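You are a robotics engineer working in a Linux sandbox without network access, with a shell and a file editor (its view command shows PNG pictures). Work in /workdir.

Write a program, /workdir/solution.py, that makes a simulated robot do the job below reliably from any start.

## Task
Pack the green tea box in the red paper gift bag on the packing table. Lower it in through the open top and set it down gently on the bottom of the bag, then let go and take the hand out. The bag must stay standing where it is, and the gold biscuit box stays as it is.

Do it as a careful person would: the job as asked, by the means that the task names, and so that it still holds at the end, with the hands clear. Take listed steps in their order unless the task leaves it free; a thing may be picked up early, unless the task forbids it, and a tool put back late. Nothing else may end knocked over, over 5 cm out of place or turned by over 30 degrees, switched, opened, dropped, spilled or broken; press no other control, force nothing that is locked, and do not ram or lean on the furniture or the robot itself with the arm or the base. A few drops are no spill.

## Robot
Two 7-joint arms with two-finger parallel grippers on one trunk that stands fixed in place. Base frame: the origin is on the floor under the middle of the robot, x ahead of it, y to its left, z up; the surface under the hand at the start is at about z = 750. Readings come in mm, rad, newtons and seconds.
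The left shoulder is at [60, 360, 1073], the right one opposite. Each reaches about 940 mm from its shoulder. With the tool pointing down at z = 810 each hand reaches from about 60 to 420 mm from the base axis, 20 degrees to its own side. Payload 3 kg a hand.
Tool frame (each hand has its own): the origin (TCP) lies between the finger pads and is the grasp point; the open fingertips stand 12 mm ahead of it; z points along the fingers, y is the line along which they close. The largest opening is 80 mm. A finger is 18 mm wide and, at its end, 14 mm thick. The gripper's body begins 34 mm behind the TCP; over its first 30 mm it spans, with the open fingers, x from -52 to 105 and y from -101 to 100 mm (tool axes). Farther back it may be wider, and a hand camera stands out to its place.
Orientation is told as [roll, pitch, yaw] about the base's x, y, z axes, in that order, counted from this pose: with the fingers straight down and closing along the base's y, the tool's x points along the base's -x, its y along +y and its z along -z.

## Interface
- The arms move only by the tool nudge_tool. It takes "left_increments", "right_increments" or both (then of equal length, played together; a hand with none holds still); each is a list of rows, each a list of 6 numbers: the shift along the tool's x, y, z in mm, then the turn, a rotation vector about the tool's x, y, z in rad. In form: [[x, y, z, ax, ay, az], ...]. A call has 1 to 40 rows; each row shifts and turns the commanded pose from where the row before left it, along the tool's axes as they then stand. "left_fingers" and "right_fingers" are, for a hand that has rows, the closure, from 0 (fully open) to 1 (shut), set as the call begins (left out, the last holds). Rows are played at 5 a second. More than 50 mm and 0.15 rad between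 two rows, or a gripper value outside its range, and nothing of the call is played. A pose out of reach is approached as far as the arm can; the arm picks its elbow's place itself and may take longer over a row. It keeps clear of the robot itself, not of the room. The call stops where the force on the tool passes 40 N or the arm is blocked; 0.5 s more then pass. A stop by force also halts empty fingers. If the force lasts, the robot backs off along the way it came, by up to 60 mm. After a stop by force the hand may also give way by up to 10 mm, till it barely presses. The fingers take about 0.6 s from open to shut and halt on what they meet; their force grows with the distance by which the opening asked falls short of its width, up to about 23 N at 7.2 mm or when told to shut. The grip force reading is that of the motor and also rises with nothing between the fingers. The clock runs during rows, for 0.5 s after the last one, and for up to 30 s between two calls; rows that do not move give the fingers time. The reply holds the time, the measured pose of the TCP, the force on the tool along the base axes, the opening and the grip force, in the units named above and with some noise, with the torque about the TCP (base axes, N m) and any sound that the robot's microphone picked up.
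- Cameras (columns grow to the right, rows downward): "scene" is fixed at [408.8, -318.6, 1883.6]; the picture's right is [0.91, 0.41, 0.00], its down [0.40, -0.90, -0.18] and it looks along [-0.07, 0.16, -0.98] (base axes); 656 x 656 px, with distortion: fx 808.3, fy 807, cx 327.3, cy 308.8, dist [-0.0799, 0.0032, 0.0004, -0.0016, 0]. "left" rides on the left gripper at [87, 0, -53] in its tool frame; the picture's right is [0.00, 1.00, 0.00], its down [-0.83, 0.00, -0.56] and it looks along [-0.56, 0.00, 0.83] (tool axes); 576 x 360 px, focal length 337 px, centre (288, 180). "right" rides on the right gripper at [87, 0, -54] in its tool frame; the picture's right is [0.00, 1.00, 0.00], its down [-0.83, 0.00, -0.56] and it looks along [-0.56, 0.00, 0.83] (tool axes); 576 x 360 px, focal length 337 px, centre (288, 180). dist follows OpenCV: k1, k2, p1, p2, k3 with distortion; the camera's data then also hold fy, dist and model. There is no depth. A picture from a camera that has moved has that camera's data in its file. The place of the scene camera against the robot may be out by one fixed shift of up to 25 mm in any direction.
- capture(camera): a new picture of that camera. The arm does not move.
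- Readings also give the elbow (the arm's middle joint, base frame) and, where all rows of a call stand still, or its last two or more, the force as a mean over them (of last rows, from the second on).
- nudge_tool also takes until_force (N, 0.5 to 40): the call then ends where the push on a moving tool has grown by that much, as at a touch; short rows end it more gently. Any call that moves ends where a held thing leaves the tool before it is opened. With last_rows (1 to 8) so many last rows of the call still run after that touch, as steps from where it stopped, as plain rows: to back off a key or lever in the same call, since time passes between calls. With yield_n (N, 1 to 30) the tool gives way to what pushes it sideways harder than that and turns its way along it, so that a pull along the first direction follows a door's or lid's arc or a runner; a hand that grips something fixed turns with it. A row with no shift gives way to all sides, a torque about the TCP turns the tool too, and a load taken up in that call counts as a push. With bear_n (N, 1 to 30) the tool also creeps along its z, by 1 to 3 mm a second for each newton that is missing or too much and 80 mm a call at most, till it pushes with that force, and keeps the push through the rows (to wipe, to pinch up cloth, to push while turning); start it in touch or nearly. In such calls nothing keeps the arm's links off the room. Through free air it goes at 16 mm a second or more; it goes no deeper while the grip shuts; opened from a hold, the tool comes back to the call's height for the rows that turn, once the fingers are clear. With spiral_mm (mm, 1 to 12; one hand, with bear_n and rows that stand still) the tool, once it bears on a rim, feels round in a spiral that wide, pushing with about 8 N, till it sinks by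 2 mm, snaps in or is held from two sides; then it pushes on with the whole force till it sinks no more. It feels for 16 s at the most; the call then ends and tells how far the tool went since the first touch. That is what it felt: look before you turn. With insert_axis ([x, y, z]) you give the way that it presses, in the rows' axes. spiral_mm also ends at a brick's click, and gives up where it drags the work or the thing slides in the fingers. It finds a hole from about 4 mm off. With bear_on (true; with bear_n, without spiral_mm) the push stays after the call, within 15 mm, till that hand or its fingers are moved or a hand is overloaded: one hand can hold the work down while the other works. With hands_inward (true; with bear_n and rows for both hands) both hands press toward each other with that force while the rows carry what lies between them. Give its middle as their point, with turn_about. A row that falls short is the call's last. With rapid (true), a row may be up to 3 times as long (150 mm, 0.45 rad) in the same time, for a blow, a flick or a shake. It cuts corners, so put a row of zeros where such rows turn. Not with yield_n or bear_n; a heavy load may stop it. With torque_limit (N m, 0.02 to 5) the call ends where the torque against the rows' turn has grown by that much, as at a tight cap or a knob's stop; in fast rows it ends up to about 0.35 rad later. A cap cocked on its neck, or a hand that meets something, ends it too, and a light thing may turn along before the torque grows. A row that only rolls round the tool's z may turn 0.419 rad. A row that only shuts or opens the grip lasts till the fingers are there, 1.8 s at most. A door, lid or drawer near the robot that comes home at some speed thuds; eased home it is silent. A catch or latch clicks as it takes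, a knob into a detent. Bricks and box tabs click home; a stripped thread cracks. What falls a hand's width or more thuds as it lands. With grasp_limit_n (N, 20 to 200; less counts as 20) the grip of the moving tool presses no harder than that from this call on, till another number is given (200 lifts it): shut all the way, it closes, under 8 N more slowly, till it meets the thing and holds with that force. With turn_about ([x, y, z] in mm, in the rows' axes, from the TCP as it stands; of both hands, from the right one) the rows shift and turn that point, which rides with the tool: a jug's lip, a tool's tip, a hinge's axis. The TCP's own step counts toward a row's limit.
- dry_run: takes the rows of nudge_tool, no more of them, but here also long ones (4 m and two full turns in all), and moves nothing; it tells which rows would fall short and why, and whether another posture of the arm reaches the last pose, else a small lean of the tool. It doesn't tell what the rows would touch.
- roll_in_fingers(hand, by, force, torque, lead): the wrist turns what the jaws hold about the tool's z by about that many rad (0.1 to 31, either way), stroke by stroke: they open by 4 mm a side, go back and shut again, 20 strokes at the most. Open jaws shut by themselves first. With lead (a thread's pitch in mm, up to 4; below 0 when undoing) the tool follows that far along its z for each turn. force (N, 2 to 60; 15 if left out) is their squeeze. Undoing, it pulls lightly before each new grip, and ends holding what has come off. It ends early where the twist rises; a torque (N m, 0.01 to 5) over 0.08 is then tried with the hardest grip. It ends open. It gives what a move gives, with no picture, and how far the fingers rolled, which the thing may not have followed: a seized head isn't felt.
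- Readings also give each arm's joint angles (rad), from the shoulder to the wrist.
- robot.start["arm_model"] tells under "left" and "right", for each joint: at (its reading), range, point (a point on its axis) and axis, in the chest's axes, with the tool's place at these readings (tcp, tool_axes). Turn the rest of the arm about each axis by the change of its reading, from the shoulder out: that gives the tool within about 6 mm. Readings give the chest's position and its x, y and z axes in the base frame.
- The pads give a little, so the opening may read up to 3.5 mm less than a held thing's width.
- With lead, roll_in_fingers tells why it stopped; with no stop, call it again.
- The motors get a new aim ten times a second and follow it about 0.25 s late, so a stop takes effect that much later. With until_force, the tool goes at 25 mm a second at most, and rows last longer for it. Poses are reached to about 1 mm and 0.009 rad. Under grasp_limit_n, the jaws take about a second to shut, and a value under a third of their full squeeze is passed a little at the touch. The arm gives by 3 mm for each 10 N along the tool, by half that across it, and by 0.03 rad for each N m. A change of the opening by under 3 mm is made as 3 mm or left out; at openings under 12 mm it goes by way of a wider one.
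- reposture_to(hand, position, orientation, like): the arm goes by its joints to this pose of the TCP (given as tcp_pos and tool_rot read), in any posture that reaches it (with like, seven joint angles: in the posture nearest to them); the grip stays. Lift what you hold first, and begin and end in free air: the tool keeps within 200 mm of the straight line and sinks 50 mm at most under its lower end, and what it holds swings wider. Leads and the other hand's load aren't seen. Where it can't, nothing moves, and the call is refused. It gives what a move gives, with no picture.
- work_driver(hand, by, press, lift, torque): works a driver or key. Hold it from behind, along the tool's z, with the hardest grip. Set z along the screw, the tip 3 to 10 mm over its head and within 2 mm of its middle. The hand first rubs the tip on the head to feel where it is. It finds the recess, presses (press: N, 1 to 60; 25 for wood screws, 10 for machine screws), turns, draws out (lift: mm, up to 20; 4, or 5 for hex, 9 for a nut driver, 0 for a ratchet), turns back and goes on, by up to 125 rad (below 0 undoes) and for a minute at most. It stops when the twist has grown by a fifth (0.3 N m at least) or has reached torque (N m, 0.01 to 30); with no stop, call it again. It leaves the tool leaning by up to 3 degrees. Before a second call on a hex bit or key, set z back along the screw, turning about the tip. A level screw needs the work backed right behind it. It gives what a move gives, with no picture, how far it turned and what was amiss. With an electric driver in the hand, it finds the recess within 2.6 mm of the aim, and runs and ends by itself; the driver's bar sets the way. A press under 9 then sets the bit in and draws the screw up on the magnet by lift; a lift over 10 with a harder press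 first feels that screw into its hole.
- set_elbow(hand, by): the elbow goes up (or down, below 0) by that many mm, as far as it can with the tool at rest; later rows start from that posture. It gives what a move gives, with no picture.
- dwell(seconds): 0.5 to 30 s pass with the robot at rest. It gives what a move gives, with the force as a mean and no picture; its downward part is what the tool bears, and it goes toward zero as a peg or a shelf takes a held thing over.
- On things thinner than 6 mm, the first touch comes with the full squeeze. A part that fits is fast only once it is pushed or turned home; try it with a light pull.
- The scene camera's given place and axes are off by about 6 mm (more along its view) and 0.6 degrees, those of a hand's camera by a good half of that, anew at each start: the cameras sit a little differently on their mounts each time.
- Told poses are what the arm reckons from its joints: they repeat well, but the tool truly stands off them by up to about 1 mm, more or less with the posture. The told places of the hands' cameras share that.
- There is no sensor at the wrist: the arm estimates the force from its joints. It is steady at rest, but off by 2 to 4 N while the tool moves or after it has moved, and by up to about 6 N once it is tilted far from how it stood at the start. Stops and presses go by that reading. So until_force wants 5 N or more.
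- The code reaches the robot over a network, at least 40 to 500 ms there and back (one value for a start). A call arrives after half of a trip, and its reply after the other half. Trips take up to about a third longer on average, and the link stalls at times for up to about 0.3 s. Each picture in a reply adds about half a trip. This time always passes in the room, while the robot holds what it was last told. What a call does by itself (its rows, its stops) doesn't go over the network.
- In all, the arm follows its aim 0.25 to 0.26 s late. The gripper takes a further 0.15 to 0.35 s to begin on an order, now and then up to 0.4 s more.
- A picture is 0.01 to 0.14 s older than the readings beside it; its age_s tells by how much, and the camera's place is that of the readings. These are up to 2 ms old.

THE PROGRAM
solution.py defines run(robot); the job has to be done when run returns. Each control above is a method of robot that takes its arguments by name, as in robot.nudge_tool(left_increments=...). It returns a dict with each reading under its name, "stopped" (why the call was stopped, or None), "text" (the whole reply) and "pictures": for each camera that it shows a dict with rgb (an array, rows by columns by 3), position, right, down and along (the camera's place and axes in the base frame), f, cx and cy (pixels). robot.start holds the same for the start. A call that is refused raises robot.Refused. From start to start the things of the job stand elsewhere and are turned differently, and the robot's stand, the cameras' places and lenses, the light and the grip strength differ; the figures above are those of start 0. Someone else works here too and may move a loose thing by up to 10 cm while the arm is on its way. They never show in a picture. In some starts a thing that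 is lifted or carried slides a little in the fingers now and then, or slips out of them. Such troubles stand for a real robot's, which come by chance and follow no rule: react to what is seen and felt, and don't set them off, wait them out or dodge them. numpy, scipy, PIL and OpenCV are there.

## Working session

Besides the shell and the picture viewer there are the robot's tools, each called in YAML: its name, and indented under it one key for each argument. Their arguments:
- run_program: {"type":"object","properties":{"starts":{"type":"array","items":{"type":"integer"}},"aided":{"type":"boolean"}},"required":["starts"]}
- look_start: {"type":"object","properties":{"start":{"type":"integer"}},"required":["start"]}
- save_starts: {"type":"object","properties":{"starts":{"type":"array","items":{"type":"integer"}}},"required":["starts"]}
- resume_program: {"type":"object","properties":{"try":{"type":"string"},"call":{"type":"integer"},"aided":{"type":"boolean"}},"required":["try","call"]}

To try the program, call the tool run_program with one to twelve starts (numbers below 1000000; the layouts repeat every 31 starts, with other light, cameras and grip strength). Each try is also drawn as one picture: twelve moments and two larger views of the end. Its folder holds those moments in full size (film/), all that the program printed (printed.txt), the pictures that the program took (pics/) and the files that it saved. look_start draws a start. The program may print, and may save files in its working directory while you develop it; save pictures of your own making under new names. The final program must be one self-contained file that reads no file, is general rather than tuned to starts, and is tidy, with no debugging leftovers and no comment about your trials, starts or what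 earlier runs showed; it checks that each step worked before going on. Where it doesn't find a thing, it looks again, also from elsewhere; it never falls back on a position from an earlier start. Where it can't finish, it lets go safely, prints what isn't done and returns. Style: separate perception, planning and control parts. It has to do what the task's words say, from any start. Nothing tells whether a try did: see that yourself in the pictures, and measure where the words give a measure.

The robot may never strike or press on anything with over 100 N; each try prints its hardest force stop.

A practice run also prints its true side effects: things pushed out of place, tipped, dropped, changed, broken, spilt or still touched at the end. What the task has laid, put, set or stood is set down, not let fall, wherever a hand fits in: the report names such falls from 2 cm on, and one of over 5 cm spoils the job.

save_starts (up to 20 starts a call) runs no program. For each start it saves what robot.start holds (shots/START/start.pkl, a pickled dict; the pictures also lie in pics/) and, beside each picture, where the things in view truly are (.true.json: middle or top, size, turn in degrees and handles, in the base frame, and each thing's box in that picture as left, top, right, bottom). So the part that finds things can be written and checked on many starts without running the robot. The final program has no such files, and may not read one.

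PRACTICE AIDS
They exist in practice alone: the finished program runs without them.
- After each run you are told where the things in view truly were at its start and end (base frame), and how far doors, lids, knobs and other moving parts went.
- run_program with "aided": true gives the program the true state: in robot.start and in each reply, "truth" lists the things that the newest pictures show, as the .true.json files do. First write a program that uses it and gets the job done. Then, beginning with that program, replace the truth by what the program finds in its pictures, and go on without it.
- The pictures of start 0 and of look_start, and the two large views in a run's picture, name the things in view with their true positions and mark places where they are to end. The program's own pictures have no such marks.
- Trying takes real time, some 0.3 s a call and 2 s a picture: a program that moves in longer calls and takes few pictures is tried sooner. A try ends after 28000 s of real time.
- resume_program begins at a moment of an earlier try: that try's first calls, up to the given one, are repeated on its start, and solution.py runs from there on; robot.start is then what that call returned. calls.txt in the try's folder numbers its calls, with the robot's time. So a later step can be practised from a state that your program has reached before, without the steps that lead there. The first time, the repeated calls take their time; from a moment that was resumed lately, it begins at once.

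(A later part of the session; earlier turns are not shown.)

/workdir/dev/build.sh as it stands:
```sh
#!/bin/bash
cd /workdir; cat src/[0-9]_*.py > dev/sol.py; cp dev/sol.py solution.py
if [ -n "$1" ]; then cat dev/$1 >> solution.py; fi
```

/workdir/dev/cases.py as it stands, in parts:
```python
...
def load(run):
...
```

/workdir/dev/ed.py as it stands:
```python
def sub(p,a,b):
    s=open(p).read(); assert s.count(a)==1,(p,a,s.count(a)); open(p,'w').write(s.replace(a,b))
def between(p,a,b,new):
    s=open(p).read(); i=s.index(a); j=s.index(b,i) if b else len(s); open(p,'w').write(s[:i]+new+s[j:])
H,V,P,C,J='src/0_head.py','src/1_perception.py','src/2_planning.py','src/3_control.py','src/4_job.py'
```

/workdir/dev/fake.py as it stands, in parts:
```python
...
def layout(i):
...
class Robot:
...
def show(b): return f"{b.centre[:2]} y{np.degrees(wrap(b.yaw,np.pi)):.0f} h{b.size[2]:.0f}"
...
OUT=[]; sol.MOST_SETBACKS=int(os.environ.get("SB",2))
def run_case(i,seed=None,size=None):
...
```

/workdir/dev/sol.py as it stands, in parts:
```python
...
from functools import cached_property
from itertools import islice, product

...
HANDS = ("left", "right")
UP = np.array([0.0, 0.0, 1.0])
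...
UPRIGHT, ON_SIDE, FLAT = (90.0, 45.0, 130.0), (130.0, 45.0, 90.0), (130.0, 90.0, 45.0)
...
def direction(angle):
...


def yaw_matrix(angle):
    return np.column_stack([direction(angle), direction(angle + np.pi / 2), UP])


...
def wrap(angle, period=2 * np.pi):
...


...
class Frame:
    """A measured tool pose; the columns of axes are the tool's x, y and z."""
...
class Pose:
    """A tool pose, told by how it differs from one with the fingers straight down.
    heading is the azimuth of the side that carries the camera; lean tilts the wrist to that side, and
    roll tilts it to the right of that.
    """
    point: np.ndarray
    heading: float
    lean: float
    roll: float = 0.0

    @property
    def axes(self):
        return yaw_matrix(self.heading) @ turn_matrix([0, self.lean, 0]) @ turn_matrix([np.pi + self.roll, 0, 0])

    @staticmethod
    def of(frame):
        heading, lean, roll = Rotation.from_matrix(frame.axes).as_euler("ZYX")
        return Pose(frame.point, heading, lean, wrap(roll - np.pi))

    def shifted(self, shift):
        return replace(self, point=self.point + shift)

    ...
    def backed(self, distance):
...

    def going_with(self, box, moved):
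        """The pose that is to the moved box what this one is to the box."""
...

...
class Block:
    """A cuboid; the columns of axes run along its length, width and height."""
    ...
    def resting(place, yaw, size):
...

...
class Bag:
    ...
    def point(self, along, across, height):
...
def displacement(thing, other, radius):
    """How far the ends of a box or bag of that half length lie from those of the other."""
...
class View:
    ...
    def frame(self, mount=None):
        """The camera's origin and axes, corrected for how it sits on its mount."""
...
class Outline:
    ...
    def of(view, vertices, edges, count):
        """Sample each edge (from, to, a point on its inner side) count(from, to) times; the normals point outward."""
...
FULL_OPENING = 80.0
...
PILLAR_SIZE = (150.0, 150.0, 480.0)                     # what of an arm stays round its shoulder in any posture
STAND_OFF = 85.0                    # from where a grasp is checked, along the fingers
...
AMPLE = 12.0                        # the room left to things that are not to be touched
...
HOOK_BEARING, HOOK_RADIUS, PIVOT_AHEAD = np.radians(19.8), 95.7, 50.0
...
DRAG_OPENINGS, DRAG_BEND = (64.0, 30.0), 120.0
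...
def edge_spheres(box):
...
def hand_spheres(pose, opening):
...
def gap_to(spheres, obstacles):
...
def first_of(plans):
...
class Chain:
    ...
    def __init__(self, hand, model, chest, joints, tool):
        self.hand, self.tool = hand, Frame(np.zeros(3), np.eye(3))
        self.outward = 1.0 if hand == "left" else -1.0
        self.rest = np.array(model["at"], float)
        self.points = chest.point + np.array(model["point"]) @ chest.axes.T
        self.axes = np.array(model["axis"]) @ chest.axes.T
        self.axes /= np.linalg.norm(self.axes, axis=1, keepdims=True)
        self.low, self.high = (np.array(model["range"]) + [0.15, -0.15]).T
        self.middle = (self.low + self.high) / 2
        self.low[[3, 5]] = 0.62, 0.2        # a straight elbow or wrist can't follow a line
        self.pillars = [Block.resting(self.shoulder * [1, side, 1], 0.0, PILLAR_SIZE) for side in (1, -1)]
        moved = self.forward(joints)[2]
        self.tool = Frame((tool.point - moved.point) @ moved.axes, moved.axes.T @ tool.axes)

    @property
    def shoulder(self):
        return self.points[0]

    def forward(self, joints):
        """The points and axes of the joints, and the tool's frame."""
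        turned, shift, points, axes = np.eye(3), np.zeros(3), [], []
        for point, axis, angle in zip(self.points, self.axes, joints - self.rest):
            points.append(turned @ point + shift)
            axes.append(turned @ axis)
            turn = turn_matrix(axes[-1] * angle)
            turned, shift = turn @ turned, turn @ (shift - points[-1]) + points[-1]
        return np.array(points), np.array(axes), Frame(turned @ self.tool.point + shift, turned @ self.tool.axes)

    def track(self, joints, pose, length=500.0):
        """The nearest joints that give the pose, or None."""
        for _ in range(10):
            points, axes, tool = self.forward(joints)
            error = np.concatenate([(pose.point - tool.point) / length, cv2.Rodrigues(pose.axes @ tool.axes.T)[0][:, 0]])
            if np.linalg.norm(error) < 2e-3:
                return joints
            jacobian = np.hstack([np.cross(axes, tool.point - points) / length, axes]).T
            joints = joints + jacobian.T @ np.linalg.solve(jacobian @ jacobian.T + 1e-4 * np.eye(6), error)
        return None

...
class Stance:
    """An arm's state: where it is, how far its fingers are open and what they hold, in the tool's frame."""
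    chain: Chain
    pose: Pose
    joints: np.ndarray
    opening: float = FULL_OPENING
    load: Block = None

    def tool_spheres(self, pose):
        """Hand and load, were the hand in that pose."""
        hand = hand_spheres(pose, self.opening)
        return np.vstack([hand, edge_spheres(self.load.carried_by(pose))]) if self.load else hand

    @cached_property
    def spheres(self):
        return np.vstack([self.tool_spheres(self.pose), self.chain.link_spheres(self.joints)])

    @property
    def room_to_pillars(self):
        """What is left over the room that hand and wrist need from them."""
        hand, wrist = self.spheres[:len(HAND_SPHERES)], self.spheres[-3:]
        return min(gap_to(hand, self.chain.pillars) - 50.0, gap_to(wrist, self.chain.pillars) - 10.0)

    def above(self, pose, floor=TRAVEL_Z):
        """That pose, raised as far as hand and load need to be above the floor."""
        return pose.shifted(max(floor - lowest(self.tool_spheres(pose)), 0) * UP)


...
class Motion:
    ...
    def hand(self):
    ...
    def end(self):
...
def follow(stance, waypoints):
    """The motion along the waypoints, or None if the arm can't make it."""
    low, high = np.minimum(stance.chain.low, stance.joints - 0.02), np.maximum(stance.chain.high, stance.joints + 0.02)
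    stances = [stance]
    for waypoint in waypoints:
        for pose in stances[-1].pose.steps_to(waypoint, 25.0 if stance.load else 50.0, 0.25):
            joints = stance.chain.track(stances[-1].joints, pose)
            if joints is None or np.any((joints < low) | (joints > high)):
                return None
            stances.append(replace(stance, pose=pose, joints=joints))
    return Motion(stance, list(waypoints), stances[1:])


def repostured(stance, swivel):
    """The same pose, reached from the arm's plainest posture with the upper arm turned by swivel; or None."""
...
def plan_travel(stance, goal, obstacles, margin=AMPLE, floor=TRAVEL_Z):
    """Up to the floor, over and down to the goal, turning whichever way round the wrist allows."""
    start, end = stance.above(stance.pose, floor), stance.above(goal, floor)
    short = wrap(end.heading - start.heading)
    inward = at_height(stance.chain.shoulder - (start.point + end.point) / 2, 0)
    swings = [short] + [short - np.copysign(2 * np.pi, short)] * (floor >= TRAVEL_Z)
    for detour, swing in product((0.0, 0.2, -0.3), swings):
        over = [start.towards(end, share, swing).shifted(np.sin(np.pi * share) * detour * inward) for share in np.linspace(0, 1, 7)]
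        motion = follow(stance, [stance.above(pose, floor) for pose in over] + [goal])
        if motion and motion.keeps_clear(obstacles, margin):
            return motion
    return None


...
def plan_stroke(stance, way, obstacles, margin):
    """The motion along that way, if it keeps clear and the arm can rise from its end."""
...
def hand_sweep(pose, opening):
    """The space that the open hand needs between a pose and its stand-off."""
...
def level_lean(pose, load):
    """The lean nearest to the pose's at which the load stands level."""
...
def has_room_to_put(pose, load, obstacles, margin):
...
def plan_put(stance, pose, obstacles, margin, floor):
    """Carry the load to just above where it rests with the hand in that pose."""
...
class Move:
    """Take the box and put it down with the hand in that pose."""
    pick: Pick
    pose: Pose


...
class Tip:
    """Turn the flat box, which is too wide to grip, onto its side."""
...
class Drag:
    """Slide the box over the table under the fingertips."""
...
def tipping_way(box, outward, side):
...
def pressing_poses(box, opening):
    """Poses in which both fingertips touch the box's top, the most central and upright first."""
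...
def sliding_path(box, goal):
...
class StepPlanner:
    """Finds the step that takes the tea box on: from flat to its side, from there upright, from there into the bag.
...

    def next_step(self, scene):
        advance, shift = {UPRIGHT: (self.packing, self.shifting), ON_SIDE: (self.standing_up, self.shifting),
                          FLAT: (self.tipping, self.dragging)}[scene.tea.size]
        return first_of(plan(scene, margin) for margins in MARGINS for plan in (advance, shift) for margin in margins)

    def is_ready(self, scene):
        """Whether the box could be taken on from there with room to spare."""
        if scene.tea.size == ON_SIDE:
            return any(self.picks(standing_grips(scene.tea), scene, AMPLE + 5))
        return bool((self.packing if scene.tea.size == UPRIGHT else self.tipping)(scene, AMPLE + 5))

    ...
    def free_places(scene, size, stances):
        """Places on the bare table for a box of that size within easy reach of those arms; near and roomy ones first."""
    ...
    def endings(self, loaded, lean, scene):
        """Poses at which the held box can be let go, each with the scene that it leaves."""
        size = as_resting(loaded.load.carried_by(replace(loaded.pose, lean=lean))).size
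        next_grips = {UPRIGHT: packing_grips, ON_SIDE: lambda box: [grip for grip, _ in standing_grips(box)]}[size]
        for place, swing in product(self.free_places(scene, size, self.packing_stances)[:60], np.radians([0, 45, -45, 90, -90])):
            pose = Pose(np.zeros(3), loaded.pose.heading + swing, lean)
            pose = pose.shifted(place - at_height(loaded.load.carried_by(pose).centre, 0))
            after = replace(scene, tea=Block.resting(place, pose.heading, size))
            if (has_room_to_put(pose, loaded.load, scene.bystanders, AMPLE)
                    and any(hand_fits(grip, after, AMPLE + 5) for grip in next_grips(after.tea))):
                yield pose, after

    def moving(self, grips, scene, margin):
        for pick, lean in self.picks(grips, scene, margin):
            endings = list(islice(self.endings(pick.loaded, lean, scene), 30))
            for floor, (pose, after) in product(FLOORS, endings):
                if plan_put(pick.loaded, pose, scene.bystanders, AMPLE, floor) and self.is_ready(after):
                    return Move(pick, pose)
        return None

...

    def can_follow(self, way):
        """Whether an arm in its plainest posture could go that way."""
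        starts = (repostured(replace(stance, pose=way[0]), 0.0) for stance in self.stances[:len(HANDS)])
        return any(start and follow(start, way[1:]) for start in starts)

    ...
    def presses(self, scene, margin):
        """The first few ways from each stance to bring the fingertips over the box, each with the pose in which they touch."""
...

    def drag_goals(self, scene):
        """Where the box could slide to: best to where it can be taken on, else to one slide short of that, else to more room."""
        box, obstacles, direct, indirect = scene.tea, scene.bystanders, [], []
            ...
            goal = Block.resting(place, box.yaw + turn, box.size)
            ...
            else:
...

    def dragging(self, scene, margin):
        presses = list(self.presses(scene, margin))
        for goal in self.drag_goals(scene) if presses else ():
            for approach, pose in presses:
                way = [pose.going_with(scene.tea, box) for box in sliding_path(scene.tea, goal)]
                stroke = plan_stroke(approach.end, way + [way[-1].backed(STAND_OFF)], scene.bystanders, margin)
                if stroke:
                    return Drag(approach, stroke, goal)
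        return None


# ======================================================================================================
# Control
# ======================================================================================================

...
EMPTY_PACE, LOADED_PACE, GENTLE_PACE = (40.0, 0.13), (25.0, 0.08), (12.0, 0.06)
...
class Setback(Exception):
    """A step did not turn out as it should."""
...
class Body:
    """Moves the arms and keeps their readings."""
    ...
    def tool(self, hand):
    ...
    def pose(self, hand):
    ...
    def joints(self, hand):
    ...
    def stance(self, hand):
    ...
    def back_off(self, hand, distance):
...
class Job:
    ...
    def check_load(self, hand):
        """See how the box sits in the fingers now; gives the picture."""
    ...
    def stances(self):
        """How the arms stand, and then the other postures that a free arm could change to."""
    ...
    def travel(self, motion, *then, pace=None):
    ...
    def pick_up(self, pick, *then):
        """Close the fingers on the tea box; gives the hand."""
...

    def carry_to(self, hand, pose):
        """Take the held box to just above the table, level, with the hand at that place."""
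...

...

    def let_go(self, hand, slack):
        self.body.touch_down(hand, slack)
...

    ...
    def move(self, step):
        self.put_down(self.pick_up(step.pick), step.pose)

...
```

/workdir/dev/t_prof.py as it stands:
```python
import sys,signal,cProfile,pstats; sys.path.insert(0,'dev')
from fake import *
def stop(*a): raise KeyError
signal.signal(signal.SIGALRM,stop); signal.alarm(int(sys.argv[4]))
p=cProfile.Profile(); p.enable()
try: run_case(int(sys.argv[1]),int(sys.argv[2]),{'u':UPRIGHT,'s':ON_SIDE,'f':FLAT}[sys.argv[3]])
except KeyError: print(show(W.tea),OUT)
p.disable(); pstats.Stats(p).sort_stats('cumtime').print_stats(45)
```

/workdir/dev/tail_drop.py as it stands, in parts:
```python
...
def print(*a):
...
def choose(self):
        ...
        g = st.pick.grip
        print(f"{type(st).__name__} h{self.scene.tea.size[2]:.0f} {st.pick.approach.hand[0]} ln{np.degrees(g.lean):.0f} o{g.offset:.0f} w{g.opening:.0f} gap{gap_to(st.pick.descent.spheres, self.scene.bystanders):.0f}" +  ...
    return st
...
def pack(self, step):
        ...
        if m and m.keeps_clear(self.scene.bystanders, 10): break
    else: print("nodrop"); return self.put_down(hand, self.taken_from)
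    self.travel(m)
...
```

```bash
cd /workdir; export OMP_NUM_THREADS=1 OPENBLAS_NUM_THREADS=1; python3 - <<'EOF'
import sys; sys.path.insert(0,'dev')
from fake import *
np.set_printoptions(precision=2)
d,sc=layout(0); b=Robot(d).b
for h in HANDS:
    c=b.chains[h]; print(c.points,c.axes,c.low,c.high,c.rest,sep='\n')
    for q4 in (0.62,0.47,1.0):
        q=b.joints(h).copy(); q[3]=q4; P,A,T=c.forward(q); print(q4,np.linalg.norm(P[5]-P[0]),np.linalg.norm(P[1]-P[0]),(P[5]-T.point)@T.axes,(P[6]-T.point)@T.axes)
    break
EOF
```

```text
[[  59.9  360.1 1073. ]
 [  59.9  360.1 1073. ]
 [  36.   390.1 1386.7]
 [  80.8  321.6 1396.6]
 [ 282.3   11.7 1529.5]
 [ 282.3   11.7 1529.5]
 [ 330.3  -61.9 1422.4]]
[[ 0.    0.   -1.  ]
 [ 0.78  0.62  0.  ]
 [ 0.08 -0.1  -0.99]
 [ 0.84  0.55  0.01]
 [-0.54  0.83 -0.13]
 [ 0.84  0.55 -0.  ]
 [ 0.   -0.    1.  ]]
[-2.71 -1.58 -2.71  0.62 -2.71  0.2  -3.5 ]
[2.71 1.58 2.71 2.89 2.71 2.97 1.93]
[ 0.9  -0.12  0.09  1.56  0.01  1.71  0.99]
0.62 717.2754619400993 0.0 [  48.59   73.62 -207.02] [   0.55   -0.13 -100.04]
0.47 719.3646131687142 0.0 [  48.59   73.62 -207.02] [   0.55   -0.13 -100.04]
1.0 694.1765037943217 0.0 [  48.59   73.62 -207.02] [   0.55   -0.13 -100.04]
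```

```bash
cd /workdir; export OMP_NUM_THREADS=1 OPENBLAS_NUM_THREADS=1; cat > /tmp/e.py <<'EOF'
import sys; sys.path.insert(0,'dev')
from ed import *
sub(H,'''    return np.column_stack([direction(angle), direction(angle + np.pi / 2), UP])
''','''    cos, sin = np.cos(angle), np.sin(angle)
    return np.array([[cos, -sin, 0.0], [sin, cos, 0.0], [0.0, 0.0, 1.0]])
''')
sub(H,'''    @property
    def axes(self):
        return yaw''','''    @cached_property
    def axes(self):
        return yaw''')
sub(H,'from itertools import islice, product','from itertools import accumulate, islice, product')
between(P,'        self.pillars = [Block','    def track(self','''        self.pillars = [Block.resting(self.shoulder * [1, side, 1], 0.0, PILLAR_SIZE) for side in (1, -1)]
        self.twists = np.zeros((len(self.rest), 4, 4))
        self.twists[:, :3, :3] = np.cross(np.eye(3), self.axes[:, None])
        self.twists[:, :3, 3] = np.cross(self.points, self.axes)
        moved = self.forward(joints)[2]
        self.tool = Frame((tool.point - moved.point) @ moved.axes, moved.axes.T @ tool.axes)
        points, _, stretched = self.forward(np.where(np.arange(len(joints)) == 3, self.low, joints))
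        self.span, self.wrist = np.linalg.norm(points[5] - self.shoulder), (points[5] - stretched.point) @ stretched.axes

    @property
    def shoulder(self):
        return self.points[0]

    def forward(self, joints):
        """The points and axes of the joints, and the tool's frame."""
        angles = (joints - self.rest)[:, None, None]
        turns = np.eye(4) + np.sin(angles) * self.twists + (1 - np.cos(angles)) * (self.twists @ self.twists)
        links = np.array(list(accumulate(turns, np.matmul)))
        turned, shifts = links[:, :3, :3], links[:, :3, 3]
        return ((turned @ self.points[..., None])[..., 0] + shifts, (turned @ self.axes[..., None])[..., 0],
                Frame(turned[-1] @ self.tool.point + shifts[-1], turned[-1] @ self.tool.axes))

    def is_too_far(self, pose):
        """Whether the wrist would have to be farther from the shoulder than the arm is long."""
        x, y, z = (self.shoulder - pose.point) @ pose.axes
        return np.hypot(np.hypot(x, y) - np.hypot(*self.wrist[:2]), z - self.wrist[2]) > self.span + 3.0

''')
sub(P,'''    low, high = np.minimum(stance.chain.low''','''    if any(map(stance.chain.is_too_far, waypoints)):
        return None
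    low, high = np.minimum(stance.chain.low''')
sub(P,'''    start, end = stance.above(stance.pose, floor), stance.above(goal, floor)
''','''    start, end = stance.above(stance.pose, floor), stance.above(goal, floor)
    if stance.chain.is_too_far(goal) or stance.chain.is_too_far(end):
        return None
''')
sub(P,'''            jacobian = np.hstack([np.cross(axes, tool.point - points) / length, axes]).T
''','''            levers = (tool.point - points) / length
            jacobian = np.hstack([axes[:, [1, 2, 0]] * levers[:, [2, 0, 1]] - axes[:, [2, 0, 1]] * levers[:, [1, 2, 0]], axes]).T
''') if 0 else None
EOF
cp dev/sol.py /tmp/sol_old.py; python3 /tmp/e.py; bash dev/build.sh; python3 - <<'EOF'
import sys,time,pickle; sys.path.insert(0,'dev'); sys.path.insert(0,'/tmp')
import sol,sol_old,numpy as np
d=pickle.load(open('shots/0/start.pkl','rb'))
class R: start=d
q=np.array([.3,.2,-.5,1.2,.7,1.,2.])
for m in (sol,sol_old):
    c=m.Body(R).chains['right']; P,A,T=c.forward(q); print(np.round(P[3:],2).ravel(),np.round(A[-1],3),np.round(T.point,2))
    t=time.time()
    for _ in range(3000): c.forward(q)
    print((time.time()-t)/3e-3,'us'); p=m.Pose.of(T).shifted(np.array([20,0,0.]))
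    t=time.time()
    for _ in range(1000): c.track(q,p)
    print((time.time()-t)/1e-3,'us')
print(sol.Body(R).chains['right'].span,sol.Body(R).chains['right'].wrist)
EOF
python3 dev/t_prof.py 2 2 f 100 | cut -c1-150 | head -48
```

```text
[ 199.39 -358.18 1368.26  556.36 -412.32 1522.74  556.36 -412.32 1522.74
  694.61 -412.06 1513.81] [ 0.736  0.356 -0.576] [ 768.62 -376.23 1455.82]
34.82683499654134 us
271.21853828430176 us
[ 199.39 -358.18 1368.26  556.36 -412.32 1522.74  556.36 -412.32 1522.74
  694.61 -412.06 1513.81] [ 0.736  0.356 -0.576] [ 768.62 -376.23 1455.82]
129.57255045572916 us
602.6718616485596 us
717.1815048807208 [  83.91052333   27.66711669 -207.45800634]
 2 [391. -48.] y-48 h45: Drag r g25 2s ln15 [ 340. -120.] y-48 h45 | Tip r g27 0s | Move r ln-45 o45 w70 g58 0s | (up20 d63) | Pack r ln22 o28 w70 g31
         2821302 function calls (2817317 primitive calls) in 4.032 seconds

   Ordered by: cumulative time
   List reduced from 456 to 45 due to restriction <45>

   ncalls  tottime  percall  cumtime  percall filename:lineno(function)
        1    0.001    0.001    4.067    4.067 /workdir/dev/fake.py:81(run_case)
        1    0.000    0.000    4.062    4.062 /workdir/dev/sol.py:1668(run)
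        4    0.000    0.000    3.242    0.811 /workdir/dev/fake.py:68(choose_step)
        4    0.001    0.000    3.240    0.810 /workdir/dev/sol.py:1643(choose_step)
    13/11    0.000    0.000    2.205    0.200 /workdir/dev/sol.py:661(first_of)
    23/13    0.000    0.000    2.205    0.170 {built-in method builtins.next}
        4    0.000    0.000    2.148    0.537 /workdir/dev/sol.py:1110(next_step)
       10    0.001    0.000    2.148    0.215 /workdir/dev/sol.py:1113(<genexpr>)
      467    0.035    0.000    2.001    0.004 /workdir/dev/sol.py:785(follow)
     5882    0.233    0.000    1.901    0.000 /workdir/dev/sol.py:707(track)
        1    0.000    0.000    1.681    1.681 /workdir/dev/sol.py:1223(dragging)
      370    0.011    0.000    1.676    0.005 /workdir/dev/sol.py:810(plan_travel)
       25    0.000    0.000    1.486    0.059 /workdir/dev/sol.py:1197(presses)
       32    0.000    0.000    1.020    0.032 /workdir/dev/sol.py:1205(<genexpr>)
       45    0.001    0.000    1.020    0.023 /workdir/dev/sol.py:1203(<genexpr>)
      193    0.002    0.000    0.870    0.005 /workdir/dev/sol.py:800(repostured)
  737/432    0.002    0.000    0.831    0.002 {built-in method builtins.any}
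    10552    0.284    0.000    0.811    0.000 /workdir/dev/sol.py:151(distance)
        4    0.083    0.021    0.724    0.181 /workdir/dev/fake.py:28(__init__)
    17598    0.507    0.000    0.594    0.000 /workdir/dev/sol.py:693(forward)
       81    0.007    0.000    0.530    0.007 /workdir/dev/sol.py:773(keeps_clear)
    51174    0.479    0.000    0.479    0.000 {method 'reduce' of 'numpy.ufunc' objects}
        5    0.000    0.000    0.474    0.095 /workdir/dev/sol.py:1473(survey)
       41    0.000    0.000    0.466    0.011 /workdir/dev/sol.py:1201(<genexpr>)
13603/9985    0.008    0.000    0.465    0.000 {built-in method builtins.min}
     7912    0.005    0.000    0.464    0.000 /workdir/dev/sol.py:653(gap_to)
       55    0.000    0.000    0.461    0.008 /workdir/dev/sol.py:1173(can_follow)
      134    0.000    0.000    0.460    0.003 /workdir/dev/sol.py:1176(<genexpr>)
    20291    0.029    0.000    0.453    0.000 /workdir/dev/sol.py:654(<genexpr>)
        6    0.000    0.000    0.441    0.074 /workdir/dev/sol.py:1502(choose_hands)
      134    0.001    0.000    0.440    0.003 /workdir/dev/sol.py:1175(<genexpr>)
       19    0.001    0.000    0.439    0.023 /workdir/dev/sol.py:1496(stances)
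       11    0.002    0.000    0.405    0.037 /workdir/dev/sol.py:1178(tipping)
       33    0.002    0.000    0.377    0.011 /workdir/dev/sol.py:991(plan_packing)
    40629    0.338    0.000    0.338    0.000 {Rodrigues}
        6    0.000    0.000    0.324    0.054 /workdir/dev/sol.py:1409(look_at)
        6    0.000    0.000    0.308    0.051 /workdir/dev/sol.py:1011(packing_hands)
       42    0.000    0.000    0.307    0.007 /workdir/dev/sol.py:1015(<genexpr>)
```

```bash
cd /workdir; cat > dev/many.sh <<'EOF'
#!/bin/bash
# many.sh "seed size" ... : all layouts for each, two at a time; results in /tmp/many_*.txt
cd /workdir; export OMP_NUM_THREADS=1 OPENBLAS_NUM_THREADS=1
printf '%s\n' "$@" | xargs -P 2 -I{} bash -c 'timeout 1500 python3 dev/fake.py 0-31 {} > "/tmp/many_$(echo {} | tr -d " ").txt" 2>&1'
for a in "$@"; do f="/tmp/many_$(echo $a | tr -d ' ').txt"; echo "== $a: $(grep -c 'OK [0-9]*s' $f) OK"; grep 'Setback\|Not done\|Error\| [0-9][0-9][0-9]s$' $f | cut -c1-420; done
EOF
bash dev/many.sh "2 f" "3 f" " " "1 u" "1 s" "2 s"
```

```text
== 2 f: 28 OK
 1 [815. 331.] y38 h45: rep0.6 | Drag l g20 1s ln15 [700. 240.] y-22 h45 | Tip l g19 0s | rep2.0 | Setback: no arm finds a way to take the box into the bag. | rep0.2 | Setback: no arm finds a way to take the box into the bag. | Not done: the tea box is not packed in the bag. 187s
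 5 [520. 328.] y38 h45: Drag l g19 1s ln30 [640. 420.] y38 h45 | Tip l g14 0s | rep0.7 | Move l ln0 o0 w70 g73 0s | (up20 d11) | Move l ln-45 o45 w70 g107 1s | Setback: there is no room to put the box down. | (up20 d0) | Move l ln-45 o45 w70 g107 1s | Setback: there is no room to put the box down. | (up20 d0) | Not done: the tea box is not packed in the bag. 3s
10 [654. 255.] y37 h45: Setback: no arm finds a way to take the box into the bag. | Setback: no arm finds a way to take the box into the bag. | Not done: the tea box is not packed in the bag. 25s
== 3 f: 29 OK
 5 [389. 167.] y40 h45: Drag l g19 8s ln45 [310. 270.] y10 h45 | Drag l g26 5s ln30 [340. 570.] y-81 h45 | Setback: no arm finds a way to take the box into the bag. | Setback: no arm finds a way to take the box into the bag. | Not done: the tea box is not packed in the bag. 49s
10 [691. 165.] y-86 h45: Setback: no arm finds a way to take the box into the bag. | Setback: no arm finds a way to take the box into the bag. | Not done: the tea box is not packed in the bag. 47s
==  :  OK
== 1 u: 31 OK
== 1 s: 29 OK
10 [857. 425.] y-78 h90: Setback: no arm finds a way to take the box into the bag. | Setback: no arm finds a way to take the box into the bag. | Not done: the tea box is not packed in the bag. 8s
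20 [ 394. -277.] y82 h90: Setback: no arm finds a way to take the box into the bag. | Setback: no arm finds a way to take the box into the bag. | Not done: the tea box is not packed in the bag. 6s
21 [404. 232.] y-25 h90: Move l ln0 o0 w70 g34 4s | (up20 d9) | Move l ln-45 o45 w70 g30 1s | Setback: there is no room to put the box down. | (up20 d0) | Move l ln-45 o45 w70 g30 1s | (up341 d193) | Pack l ln22 o28 w70 g19 0s | OK 7s
== 2 s: 31 OKgrep: /tmp/many_.txt: No such file or directory
grep: /tmp/many_.txt: No such file or directory
```

```bash
cd /workdir; export OMP_NUM_THREADS=1 OPENBLAS_NUM_THREADS=1; cat > dev/t_why.py <<'EOF'
import sys; sys.path.insert(0,'dev')
import fake
from fake import *
class J2(J):
    def choose_step(s):
        try: return super().choose_step()
        except Setback: pass
        sc=s.scene; P=StepPlanner(s.stances(),s.packers); box=sc.tea; print(show(box),s.packers,'gold',show(sc.gold),'bag',sc.bag.centre)
        for m in (6,-8):
            pr=list(P.presses(sc,m)); print(' presses',m,[(a.hand[0],round(np.degrees(wrap(p.heading))),round(np.degrees(p.lean))) for a,p in pr][:8])
        G=list(P.drag_goals(sc)); print(' places',len(P.free_places(sc,box.size,P.stances)),'goals',len(G),[show(g) for g in G[:6]])
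        R=[Block.resting(p,y,box.size) for p in P.free_places(sc,box.size,P.stances) for y in np.radians([0,30,60,90,120,150])]
        R=[r for r in R if P.is_ready(replace(sc,tea=r))]; print(' ready',len(R),[show(r) for r in R[:8]])
        raise KeyError
fake.J=J2
for a in sys.argv[1:]:
    i,seed,k=a.split(',')
    try: run_case(int(i),int(seed),{'u':UPRIGHT,'s':ON_SIDE,'f':FLAT}[k])
    except KeyError: print(a,OUT)
EOF
python3 dev/t_why.py 10,2,f 10,3,f 5,3,f 10,1,s 20,1,s > /tmp/a.txt & python3 dev/t_why.py 1,2,f 1,1,f; wait; cat /tmp/a.txt
```

```text
[730. 314.] y-22 h90 ['left'] gold [904. 238.] y45 h130 bag [ 742.   35. 1046.]
 presses 6 [('l', -112, 15), ('l', 68, 15), ('l', -112, -15), ('r', 38, -45), ('l', -112, 15), ('l', 68, 15), ('l', -112, -15), ('l', -112, 15)]
 presses -8 [('l', -112, 15), ('l', 68, 15), ('l', -112, -15), ('r', 38, -45), ('l', -112, 15), ('l', 68, 15), ('l', -112, -15), ('l', -112, 15)]
 places 30 goals 40 ['[670. 240.] y8 h90', '[640. 210.] y-22 h90', '[640. 210.] y8 h90', '[640. 210.] y-52 h90', '[670. 210.] y8 h90', '[610. 180.] y-22 h90']
 ready 7 ['[700. 240.] y60 h90', '[670. 210.] y60 h90', '[730. 240.] y0 h90', '[730. 240.] y-90 h90', '[640. 180.] y60 h90', '[610. 150.] y60 h90', '[520.  60.] y30 h90']
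1,2,f ['rep0.6', 'Drag l g20 1s ln15 [700. 240.] y-22 h45', 'Tip l g19 0s', 'rep2.0']
[959. 332.] y-34 h45 ['left'] gold [904. 238.] y45 h130 bag [ 742.   35. 1046.]
 presses 6 [('l', 146, 30), ('l', 146, 45), ('l', 146, 30), ('l', 146, 30), ('l', 146, 45), ('l', 146, 30), ('l', 146, 30), ('l', 146, 45)]
 presses -8 [('l', 146, 30), ('l', 146, 45), ('l', 146, 30), ('l', 146, 30), ('l', 146, 45), ('l', 146, 30), ('l', 146, 30), ('l', 146, 45)]
 places 10 goals 0 []
 ready 2 ['[670. 210.] y-30 h45', '[640. 180.] y-30 h45']
1,1,f ['rep0.6']
[654. 255.] y37 h45 ['left', 'right'] gold [650. 400.] y-90 h130 bag [ 500.   50. 1046.]
 presses 6 [('l', -23, 15), ('l', 37, 15), ('l', 157, -15), ('l', -23, 15), ('l', 37, 15), ('l', 157, -15), ('l', -23, 15), ('l', 37, 15)]
 presses -8 [('l', -23, 15), ('l', 7, 15), ('l', 37, 15), ('l', -23, 15), ('l', 7, 15), ('l', 37, 15), ('l', -23, 15), ('l', 7, 15)]
 places 46 goals 4 ['[730. 210.] y7 h45', '[730. 210.] y37 h45', '[730. 240.] y37 h45', '[730. 270.] y37 h45']
 ready 1 ['[700. 600.] y30 h45']
10,2,f []
[691. 165.] y-86 h45 ['left', 'right'] gold [650. 400.] y-90 h130 bag [ 500.   50. 1046.]
 presses 6 [('l', 4, 15), ('l', 34, 15), ('l', 64, 15), ('l', 4, 15), ('l', 34, 15), ('l', 64, 15), ('l', 4, 15), ('l', 34, 15)]
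 presses -8 [('l', 4, 15), ('l', 34, 15), ('l', 64, 15), ('l', 4, 15), ('l', 34, 15), ('l', 64, 15), ('l', 4, 15), ('l', 34, 15)]
 places 44 goals 6 ['[ 700. -150.] y64 h45', '[ 700. -120.] y-86 h45', '[ 700. -150.] y-86 h45', '[730. 210.] y-86 h45', '[ 700. -180.] y-86 h45', '[ 700. -180.] y-26 h45']
 ready 0 []
10,3,f []
[340. 570.] y-81 h45 ['left', 'right'] gold [559. 230.] y-90 h130 bag [ 500.  -50. 1046.]
 presses 6 [('l', 39, 15), ('l', 69, 15), ('l', 159, -15), ('l', 39, 15), ('l', 69, 15), ('l', 159, -15), ('l', 39, 15), ('l', 69, 15)]
 presses -8 [('l', 39, 15), ('l', 69, 15), ('l', 159, -15), ('l', 39, 15), ('l', 69, 15), ('l', 159, -15), ('l', 39, 15), ('l', 69, 15)]
 places 51 goals 0 []
 ready 18 ['[640. 450.] y0 h45', '[640. 420.] y0 h45', '[640. 420.] y-30 h45', '[610. 420.] y0 h45', '[610. 420.] y-30 h45', '[610. 450.] y-30 h45', '[670. 450.] y0 h45', '[670. 450.] y30 h45']
5,3,f ['Drag l g19 6s ln45 [310. 270.] y10 h45', 'Drag l g26 3s ln30 [340. 570.] y-81 h45']
[857. 425.] y-78 h90 ['left', 'right'] gold [650. 400.] y-90 h130 bag [ 500.   50. 1046.]
 presses 6 [('l', -168, 15), ('l', 12, -15), ('l', -168, 30), ('l', -168, 15), ('l', 12, -15), ('l', -168, 30), ('l', -168, 15), ('l', 12, -15)]
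 presses -8 [('l', -168, 15), ('l', 12, -15), ('l', -168, 30), ('l', -168, 15), ('l', 12, -15), ('l', -168, 30), ('l', -168, 15), ('l', 12, -15)]
 places 36 goals 44 ['[700. 570.] y-78 h90', '[700. 570.] y-48 h90', '[700. 570.] y-18 h90', '[670. 570.] y-78 h90', '[670. 570.] y-48 h90', '[670. 570.] y-18 h90']
 ready 46 ['[730. 210.] y-90 h90', '[700. 570.] y0 h90', '[700. 570.] y-60 h90', '[700. 570.] y-30 h90', '[670. 570.] y0 h90', '[670. 570.] y-90 h90', '[670. 570.] y-60 h90', '[670. 570.] y-30 h90']
10,1,s []
[ 394. -277.] y82 h90 ['right'] gold [ 464. -123.] y-90 h130 bag [ 500. -400. 1046.]
 presses 6 []
 presses -8 [('l', -38, -45), ('l', -38, -45)]
 places 123 goals 140 ['[ 310. -240.] y82 h90', '[ 310. -210.] y82 h90', '[ 310. -180.] y82 h90', '[ 310. -150.] y82 h90', '[ 340. -210.] y-68 h90', '[ 340. -180.] y-68 h90']
 ready 246 ['[ 310. -270.] y-90 h90', '[ 310. -240.] y-90 h90', '[ 310. -210.] y-90 h90', '[ 310. -180.] y-90 h90', '[ 340. -270.] y-60 h90', '[ 340. -240.] y-60 h90', '[ 310. -150.] y-90 h90', '[ 340. -210.] y-60 h90']
20,1,s []
```

```bash
cd /workdir; export OMP_NUM_THREADS=1 OPENBLAS_NUM_THREADS=1; cat > /tmp/e.py <<'EOF'
import sys; sys.path.insert(0,'dev')
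from ed import *
sub(P,'''    """Take the box and put it down with the hand in that pose."""
    pick: Pick
    pose: Pose
''','''    """Take the box and put it down with the hand in one of those poses."""
    pick: Pick
    poses: list
''')
sub(P,'''            for floor, (pose, after) in product(FLOORS, endings):
                if plan_put(pick.loaded, pose, scene.bystanders, AMPLE, floor) and self.is_ready(after):
                    return Move(pick, pose)
''','''            poses = list(islice((pose for floor, (pose, after) in product(FLOORS, endings)
                                 if plan_put(pick.loaded, pose, scene.bystanders, AMPLE, floor) and self.is_ready(after)), 5))
            if poses:
                return Move(pick, poses)
''')
between(P,'    def next_step(self, scene):','    def is_ready','''    def next_step(self, scene):
        plans = {UPRIGHT: (self.packing, self.shifting), ON_SIDE: (self.standing_up, self.shifting, self.dragging),
                 FLAT: (self.tipping, self.dragging)}[scene.tea.size]
        return first_of(plan(scene, margin) for margins in MARGINS for plan in plans for margin in margins)

''')
between(P,'    def can_follow(self, way):','    def drag_goals','''    def stroking(self, way, opening, scene, margin):
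        """The approach to a way of the open fingers and the stroke along it, or None."""
        stances = [replace(stance, opening=opening) for stance in self.stances if not any(map(stance.chain.is_too_far, way))]
        if not stances or gap_to(np.vstack([hand_spheres(pose, opening) for pose in way]), scene.bystanders) < margin:
            return None
        for chain in dict.fromkeys(stance.chain for stance in stances):
            plainest = repostured(Stance(chain, way[0], chain.rest), 0.0)
            for stance in stances if plainest and follow(plainest, way[1:]) else ():
                approach = stance.chain is chain and plan_travel(stance, way[0], scene.everything, margin)
                stroke = approach and plan_stroke(approach.end, way[1:], scene.bystanders, margin)
                if stroke:
                    return approach, stroke
        return None

    def tipping(self, scene, margin):
        box = scene.tea
        landings = {outward: Block.resting(box.centre + (PIVOT_AHEAD + 30) * direction(outward), box.yaw, ON_SIDE)
                    for outward in (box.yaw + np.pi / 2, box.yaw - np.pi / 2)}
        room = {outward: gap_to(edge_spheres(landed), scene.bystanders) for outward, landed in landings.items()}
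        for outward, side in product(sorted(room, key=room.get, reverse=True), (1, -1)):
            way = tipping_way(box, outward, side)
            way = [way[0].shifted(STAND_OFF * UP), *way, way[-1].shifted(STAND_OFF * UP)]
            motions = room[outward] > max(margin, 1.0) and self.stroking(way, FULL_OPENING, scene, margin)
            if motions:
                return Tip(*motions, landings[outward])
        return None

''')
between(P,'    def dragging(self',None,'''    def dragging(self, scene, margin):
        presses = list(islice(((opening, pose) for opening in DRAG_OPENINGS for pose in pressing_poses(scene.tea, opening)
                               if not all(stance.chain.is_too_far(pose) for stance in self.stances)
                               and gap_to(hand_sweep(pose, opening), scene.bystanders) > margin), 80))
        for goal in islice(self.drag_goals(scene), 40) if presses else ():
            for opening, pose in presses:
                way = [pose.going_with(scene.tea, box) for box in sliding_path(scene.tea, goal)]
                motions = self.stroking([pose.backed(STAND_OFF), *way, way[-1].backed(STAND_OFF)], opening, scene, margin)
                if motions:
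                    return Drag(*motions, goal)
        return None


''')
between(J,'    def carry_to(self','    def let_go','''    def carry_to(self, hand, poses):
        """Take the held box to just above the table, level, with the hand at the first of those places that it gets to."""
        stance = self.body.stance(hand)
        poses = [replace(pose, lean=level_lean(pose, stance.load)) for pose in poses]
        motion = first_of(plan_put(stance, pose, self.scene.bystanders, margin, floor)
                          for margins in MARGINS for floor in FLOORS for margin in margins for pose in poses)
        if not motion:
            raise Setback("there is no room to put the box down")
        self.travel(motion, pace=GENTLE_PACE)

    def put_down(self, hand, poses):
        """Stand the held box on the table with the hand at one of those places, and draw the hand back."""
        body = self.body
        self.carry_to(hand, poses)
        self.check_load(hand)
        if abs(level_lean(body.pose(hand), body.loads[hand]) - body.pose(hand).lean) > np.radians(4):
            self.carry_to(hand, [body.pose(hand), *poses])
        self.let_go(hand, 12.0)
        body.back_off(hand, STAND_OFF)

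''')
sub(J,'step.pose)','step.poses)')
sub(J,'self.put_down(hand, self.taken_from)','self.put_down(hand, [self.taken_from])')
for f in ('dev/tail.py','dev/tail_drop.py'): sub(f,'st.pose.point[:2]','st.poses[0].point[:2]')
sub('dev/tail_drop.py','self.put_down(hand, self.taken_from)','self.put_down(hand, [self.taken_from])')
sub('dev/t_why.py','''        for m in (6,-8):
            pr=list(P.presses(sc,m)); print(' presses',m,[(a.hand[0],round(np.degrees(wrap(p.heading))),round(np.degrees(p.lean))) for a,p in pr][:8])
''','')
EOF
python3 /tmp/e.py; bash dev/build.sh; bash dev/many.sh "2 f" "3 f" "1 f" "1 s"
```

```text
== 2 f: 29 OK
 5 [520. 328.] y38 h45: Drag l g19 0s ln30 [640. 420.] y38 h45 | Tip l g14 0s | rep0.7 | Move l ln0 o0 w70 g73 1s | (up20 d11) | Move l ln-45 o45 w70 g107 1s | Setback: there is no room to put the box down. | (up20 d0) | Move l ln-45 o45 w70 g107 1s | Setback: there is no room to put the box down. | (up20 d0) | Not done: the tea box is not packed in the bag. 5s
10 [654. 255.] y37 h45: Drag l g3 13s ln-30 [730. 210.] y37 h45 | Setback: no arm finds a way to take the box into the bag. | Setback: no arm finds a way to take the box into the bag. | Not done: the tea box is not packed in the bag. 31s
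== 3 f: 29 OK
 5 [389. 167.] y40 h45: Drag l g19 4s ln45 [310. 270.] y10 h45 | Drag r g18 0s ln15 [370. 210.] y-20 h45 | Tip l g21 0s | Move l ln0 o0 w70 g62 7s | (up20 d16) | Move l ln0 o0 w70 g37 14s | (up20 d0) | Move l ln0 o0 w70 g37 17s | (up20 d0) | Move l ln0 o0 w70 g37 11s | (up20 d0) | Move l ln0 o0 w70 g37 14s | (up20 d0) | Move l ln0 o0 w70 g37 15s | (up20 d0) | Move l ln0 o0 w70 g37 14s | (up20 d0) | Move l ln0 o0 w70 
10 [691. 165.] y-86 h45: Drag l g16 4s ln45 [730. 210.] y-86 h45 | Setback: no arm finds a way to take the box into the bag. | Setback: no arm finds a way to take the box into the bag. | Not done: the tea box is not packed in the bag. 25s
== 1 f: 30 OK
 1 [959. 332.] y-34 h45: rep0.6 | Setback: no arm finds a way to take the box into the bag. | Setback: no arm finds a way to take the box into the bag. | Not done: the tea box is not packed in the bag. 6s
 5 [645. 310.] y23 h45: Tip l g9 0s | rep0.7 | Move l ln0 o0 w70 g47 1s | (up20 d37) | Move l ln35 o-45 w70 g28 1s | Setback: a move of the left hand ended early (the arm fell short). | Move l ln35 o-45 w70 g28 1s | (up20 d63) | Pack l ln22 o28 w70 g72 0s | OK 4s
== 1 s: 30 OK
20 [ 394. -277.] y82 h90: Setback: no arm finds a way to take the box into the bag. | Setback: no arm finds a way to take the box into the bag. | Not done: the tea box is not packed in the bag. 151s
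```

```bash
cd /workdir; export OMP_NUM_THREADS=1 OPENBLAS_NUM_THREADS=1; cat > /tmp/t.py <<'EOF'
import sys; sys.path.insert(0,'dev')
import fake
from fake import *
np.set_printoptions(precision=2)
class J2(J):
    def move(s,st):
        s.st=st; super().move(st)
    def carry_to(s,hand,poses):
        try: super().carry_to(hand,poses)
        except Setback:
            a=s.body.stance(hand); b=s.st.pick.loaded
            print(a.joints,b.joints,a.pose,b.pose,a.opening,b.opening,sep='\n')
            for p in poses: print(p.point,np.degrees([p.heading,p.lean,level_lean(p,a.load)]),[[bool(plan_put(x,p,s.scene.bystanders,12,f)) for f in FLOORS] for x in (a,b)])
            raise KeyError
fake.J=J2
try: run_case(5,2,FLAT)
except KeyError: pass
EOF
python3 /tmp/t.py
```

```text
[ 0.32  1.04 -0.81  1.48  1.33  1.62  0.59]
[ 0.33  1.05 -0.82  1.48  1.34  1.63  0.59]
Pose(point=array([705.67, 404.64, 818.  ]), heading=np.float64(-1.6970211251794791), lean=np.float64(-0.7853981633974484), roll=np.float64(0.0))
Pose(point=array([705.67, 404.64, 818.  ]), heading=np.float64(4.586164182000108), lean=np.float64(-0.7853981633974483), roll=np.float64(0.0))
44
45.0
[707.18 362.9  750.  ] [172.77  45.    45.  ] [[False, False, False], [False, False, True]]
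```

```bash
cd /workdir; export OMP_NUM_THREADS=1 OPENBLAS_NUM_THREADS=1; cat > /tmp/e.py <<'EOF'
import sys; sys.path.insert(0,'dev')
from ed import *
sub(P,'''    """Take the box and put it down with the hand in one of those poses."""
    pick: Pick
    poses: list
''','''    """Take the box and put it down elsewhere or another way up."""
    pick: Pick
    carry: Motion
''')
sub(P,'''            poses = list(islice((pose for floor, (pose, after) in product(FLOORS, endings)
                                 if plan_put(pick.loaded, pose, scene.bystanders, AMPLE, floor) and self.is_ready(after)), 5))
            if poses:
                return Move(pick, poses)
''','''            for floor, (pose, after) in product(FLOORS, endings):
                carry = plan_put(pick.loaded, pose, scene.bystanders, AMPLE, floor)
                if carry and self.is_ready(after):
                    return Move(pick, carry)
''')
sub(P,'lean, scene), 30))','lean, scene), 50))')
sub(P,'''            if (has_room_to_put(pose, loaded.load, scene.bystanders, AMPLE)
''','''            if ((size != scene.tea.size or displacement(after.tea, scene.tea, 65.0) > 20.0)
                    and has_room_to_put(pose, loaded.load, scene.bystanders, AMPLE)
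''')
between(J,'    def carry_to(self','    def let_go','''    def carry_to(self, hand, pose, planned=None):
        """Take the held box to just above the table, level, with the hand at that place."""
        stance = self.body.stance(hand)
        pose = replace(pose, lean=level_lean(pose, stance.load))
        motion = first_of(plan_put(stance, pose, self.scene.bystanders, margin, floor)
                          for margins in MARGINS for floor in FLOORS for margin in margins) or planned
        if not motion:
            raise Setback("there is no room to put the box down")
        self.travel(replace(motion, start=stance), pace=GENTLE_PACE)

    def put_down(self, hand, pose, planned=None):
        """Stand the held box on the table with the hand at that place, and draw the hand back."""
        body = self.body
        self.carry_to(hand, pose, planned)
        self.check_load(hand)
        if abs(level_lean(body.pose(hand), body.loads[hand]) - body.pose(hand).lean) > np.radians(4):
            self.carry_to(hand, body.pose(hand))
        self.let_go(hand, 12.0)
        body.back_off(hand, STAND_OFF)

''')
sub(J,'self.put_down(self.pick_up(step.pick), step.poses)','self.put_down(self.pick_up(step.pick, step.carry), step.carry.end.pose, step.carry)')
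sub(J,'self.put_down(hand, [self.taken_from])','self.put_down(hand, self.taken_from)')
for f in ('dev/tail.py','dev/tail_drop.py'): sub(f,'st.poses[0].point[:2]','st.carry.end.pose.point[:2]')
sub('dev/tail_drop.py','self.put_down(hand, [self.taken_from])','self.put_down(hand, self.taken_from)')
sub('dev/many.sh','printf','[ "$1" = n ] && { shift; python3 dev/fake.py 0-31 | cut -c1-200; }\nprintf')
EOF
python3 /tmp/e.py; bash dev/build.sh; bash dev/many.sh n "2 f" "3 f" "4 f" "3 s"
```

```text
 0 [333. -70.] y-90 h130: Pack r ln22 o28 w70 g32 0s | OK 1s
 1 [813. 361.] y45 h130: rep0.6 | Pack l ln22 o28 w70 g39 0s | OK 1s
 2 [ 479. -167.] y-75 h130: Move r ln-50 o18 w70 g39 1s | (up20 d75) | Pack r ln22 o28 w70 g20 0s | OK 1s
 3 [629. 339.] y38 h130: Pack l ln22 o28 w70 g39 0s | OK 1s
 4 [454. -18.] y-41 h130: Pack r ln22 o28 w70 g37 0s | OK 1s
 5 [559. 332.] y30 h130: Pack l ln22 o28 w70 g23 0s | OK 1s
 6 [746.  35.] y-29 h130: Move r ln-20 o0 w70 g32 1s | (up20 d136) | Pack r ln22 o28 w70 g64 0s | OK 1s
 7 [378. 330.] y-90 h130: Pack r ln22 o28 w70 g17 0s | OK 1s
 8 [397. -20.] y-90 h130: Pack r ln22 o28 w70 g28 0s | OK 0s
 9 [638. 140.] y-45 h130: Move r ln0 o0 w70 g87 1s | (up20 d77) | Pack r ln22 o28 w70 g27 0s | OK 1s
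10 [731. 359.] y-70 h130: Pack l ln22 o28 w70 g17 0s | OK 0s
11 [ 453. -154.] y70 h130: Move r ln-35 o18 w70 g15 1s | (up20 d83) | Pack r ln22 o28 w70 g37 0s | rep0.3 | OK 1s
12 [470. -90.] y86 h130: Move r ln-20 o18 w54 g1 1s | (up20 d87) | Pack r ln22 o28 w70 g48 0s | OK 2s
13 [634.  85.] y37 h130: Pack r ln22 o28 w70 g36 0s | OK 1s
14 [480.  -5.] y32 h130: Pack r ln22 o28 w70 g68 0s | OK 1s
15 [582.  55.] y-56 h130: Pack r ln22 o28 w70 g83 0s | OK 1s
16 [584. 335.] y15 h130: Pack l ln22 o28 w54 g12 0s | OK 1s
17 [589. -96.] y69 h130: Move r ln-20 o18 w70 g13 1s | (up20 d64) | Move r ln0 o-18 w70 g13 1s | (up20 d30) | Pack r ln22 o28 w70 g15 0s | OK 2s
18 [567.  50.] y-25 h130: Pack r ln22 o28 w70 g44 0s | OK 0s
19 [493. 326.] y-70 h130: Move l ln-35 o0 w70 g39 1s | (up20 d34) | Pack l ln22 o28 w70 g25 0s | OK 1s
20 [ 319. -120.] y-90 h130: Pack r ln22 o28 w70 g40 0s | rep0.3 | OK 1s
21 [566. 319.] y16 h130: Pack l ln22 o28 w70 g60 0s | OK 1s
22 [632.   4.] y43 h130: Pack r ln22 o28 w70 g28 0s | OK 0s
23 [591. 124.] y88 h130: Pack r ln22 o28 w70 g51 0s | OK 1s
24 [515. 140.] y67 h130: Move l ln20 o0 w54 g9 1s | (up20 d94) | Pack l ln22 o28 w70 g32 0s | OK 1s
25 [356. 330.] y-90 h130: Pack r ln22 o28 w70 g27 0s | OK 1s
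26 [331. -70.] y-90 h130: Pack r ln22 o28 w70 g32 0s | OK 1s
27 [ 314. -120.] y-90 h130: Pack r ln22 o28 w70 g46 0s | rep0.2 | OK 1s
28 [538. 642.] y-83 h130: Pack l ln22 o28 w70 g21 0s | OK 1s
29 [593. -32.] y65 h130: Pack r ln22 o28 w70 g21 0s | rep0.3 | OK 1s
30 [524. -60.] y-26 h130: Move r ln0 o-35 w70 g13 1s | (up20 d45) | Pack r ln22 o28 w70 g19 0s | OK 1s
== 2 f: 30 OK
 5 [520. 328.] y38 h45: Drag l g19 0s ln30 [640. 420.] y38 h45 | Tip l g14 0s | rep0.7 | Move l ln0 o0 w70 g73 0s | (up20 d11) | Move l ln-45 o45 w70 g107 1s | (up341 d42) | Setback: a move of the left hand ended early (the arm fell short). | (up225 d42) | Move l ln-45 o45 w70 g107 1s | (up150 d51) | Pack l ln22 o28 w70 g85 1s | OK 5s
10 [654. 255.] y37 h45: Drag l g3 13s ln-30 [730. 210.] y37 h45 | Setback: no arm finds a way to take the box into the bag. | Setback: no arm finds a way to take the box into the bag. | Not done: the tea box is not packed in the bag. 30s
== 3 f: 30 OK
10 [691. 165.] y-86 h45: Drag l g16 4s ln45 [730. 210.] y-86 h45 | Setback: no arm finds a way to take the box into the bag. | Setback: no arm finds a way to take the box into the bag. | Not done: the tea box is not packed in the bag. 24s
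== 4 f: 29 OK
 1 [951. 406.] y79 h45: rep0.6 | Setback: no arm finds a way to take the box into the bag. | Setback: no arm finds a way to take the box into the bag. | Not done: the tea box is not packed in the bag. 1s
10 [859. 307.] y2 h45: Setback: no arm finds a way to take the box into the bag. | Setback: no arm finds a way to take the box into the bag. | Not done: the tea box is not packed in the bag. 16s
== 3 s: 31 OK
```

```bash
cd /workdir; cp -r src dev/src_v5; sed -i "s/r\['text'\]\[:300\].replace('\\\\n', ' | ')/' | '.join(l for l in r['text'].split('\\\\n') if not l.startswith(('left_', 'right_', 'chest', 'time')))[:400]/" dev/tail.py dev/tail_drop.py; grep -c startswith dev/tail_drop.py; bash dev/build.sh tail_drop.py; python3 -c "import ast;ast.parse(open('solution.py').read())"
```

```text
2
```

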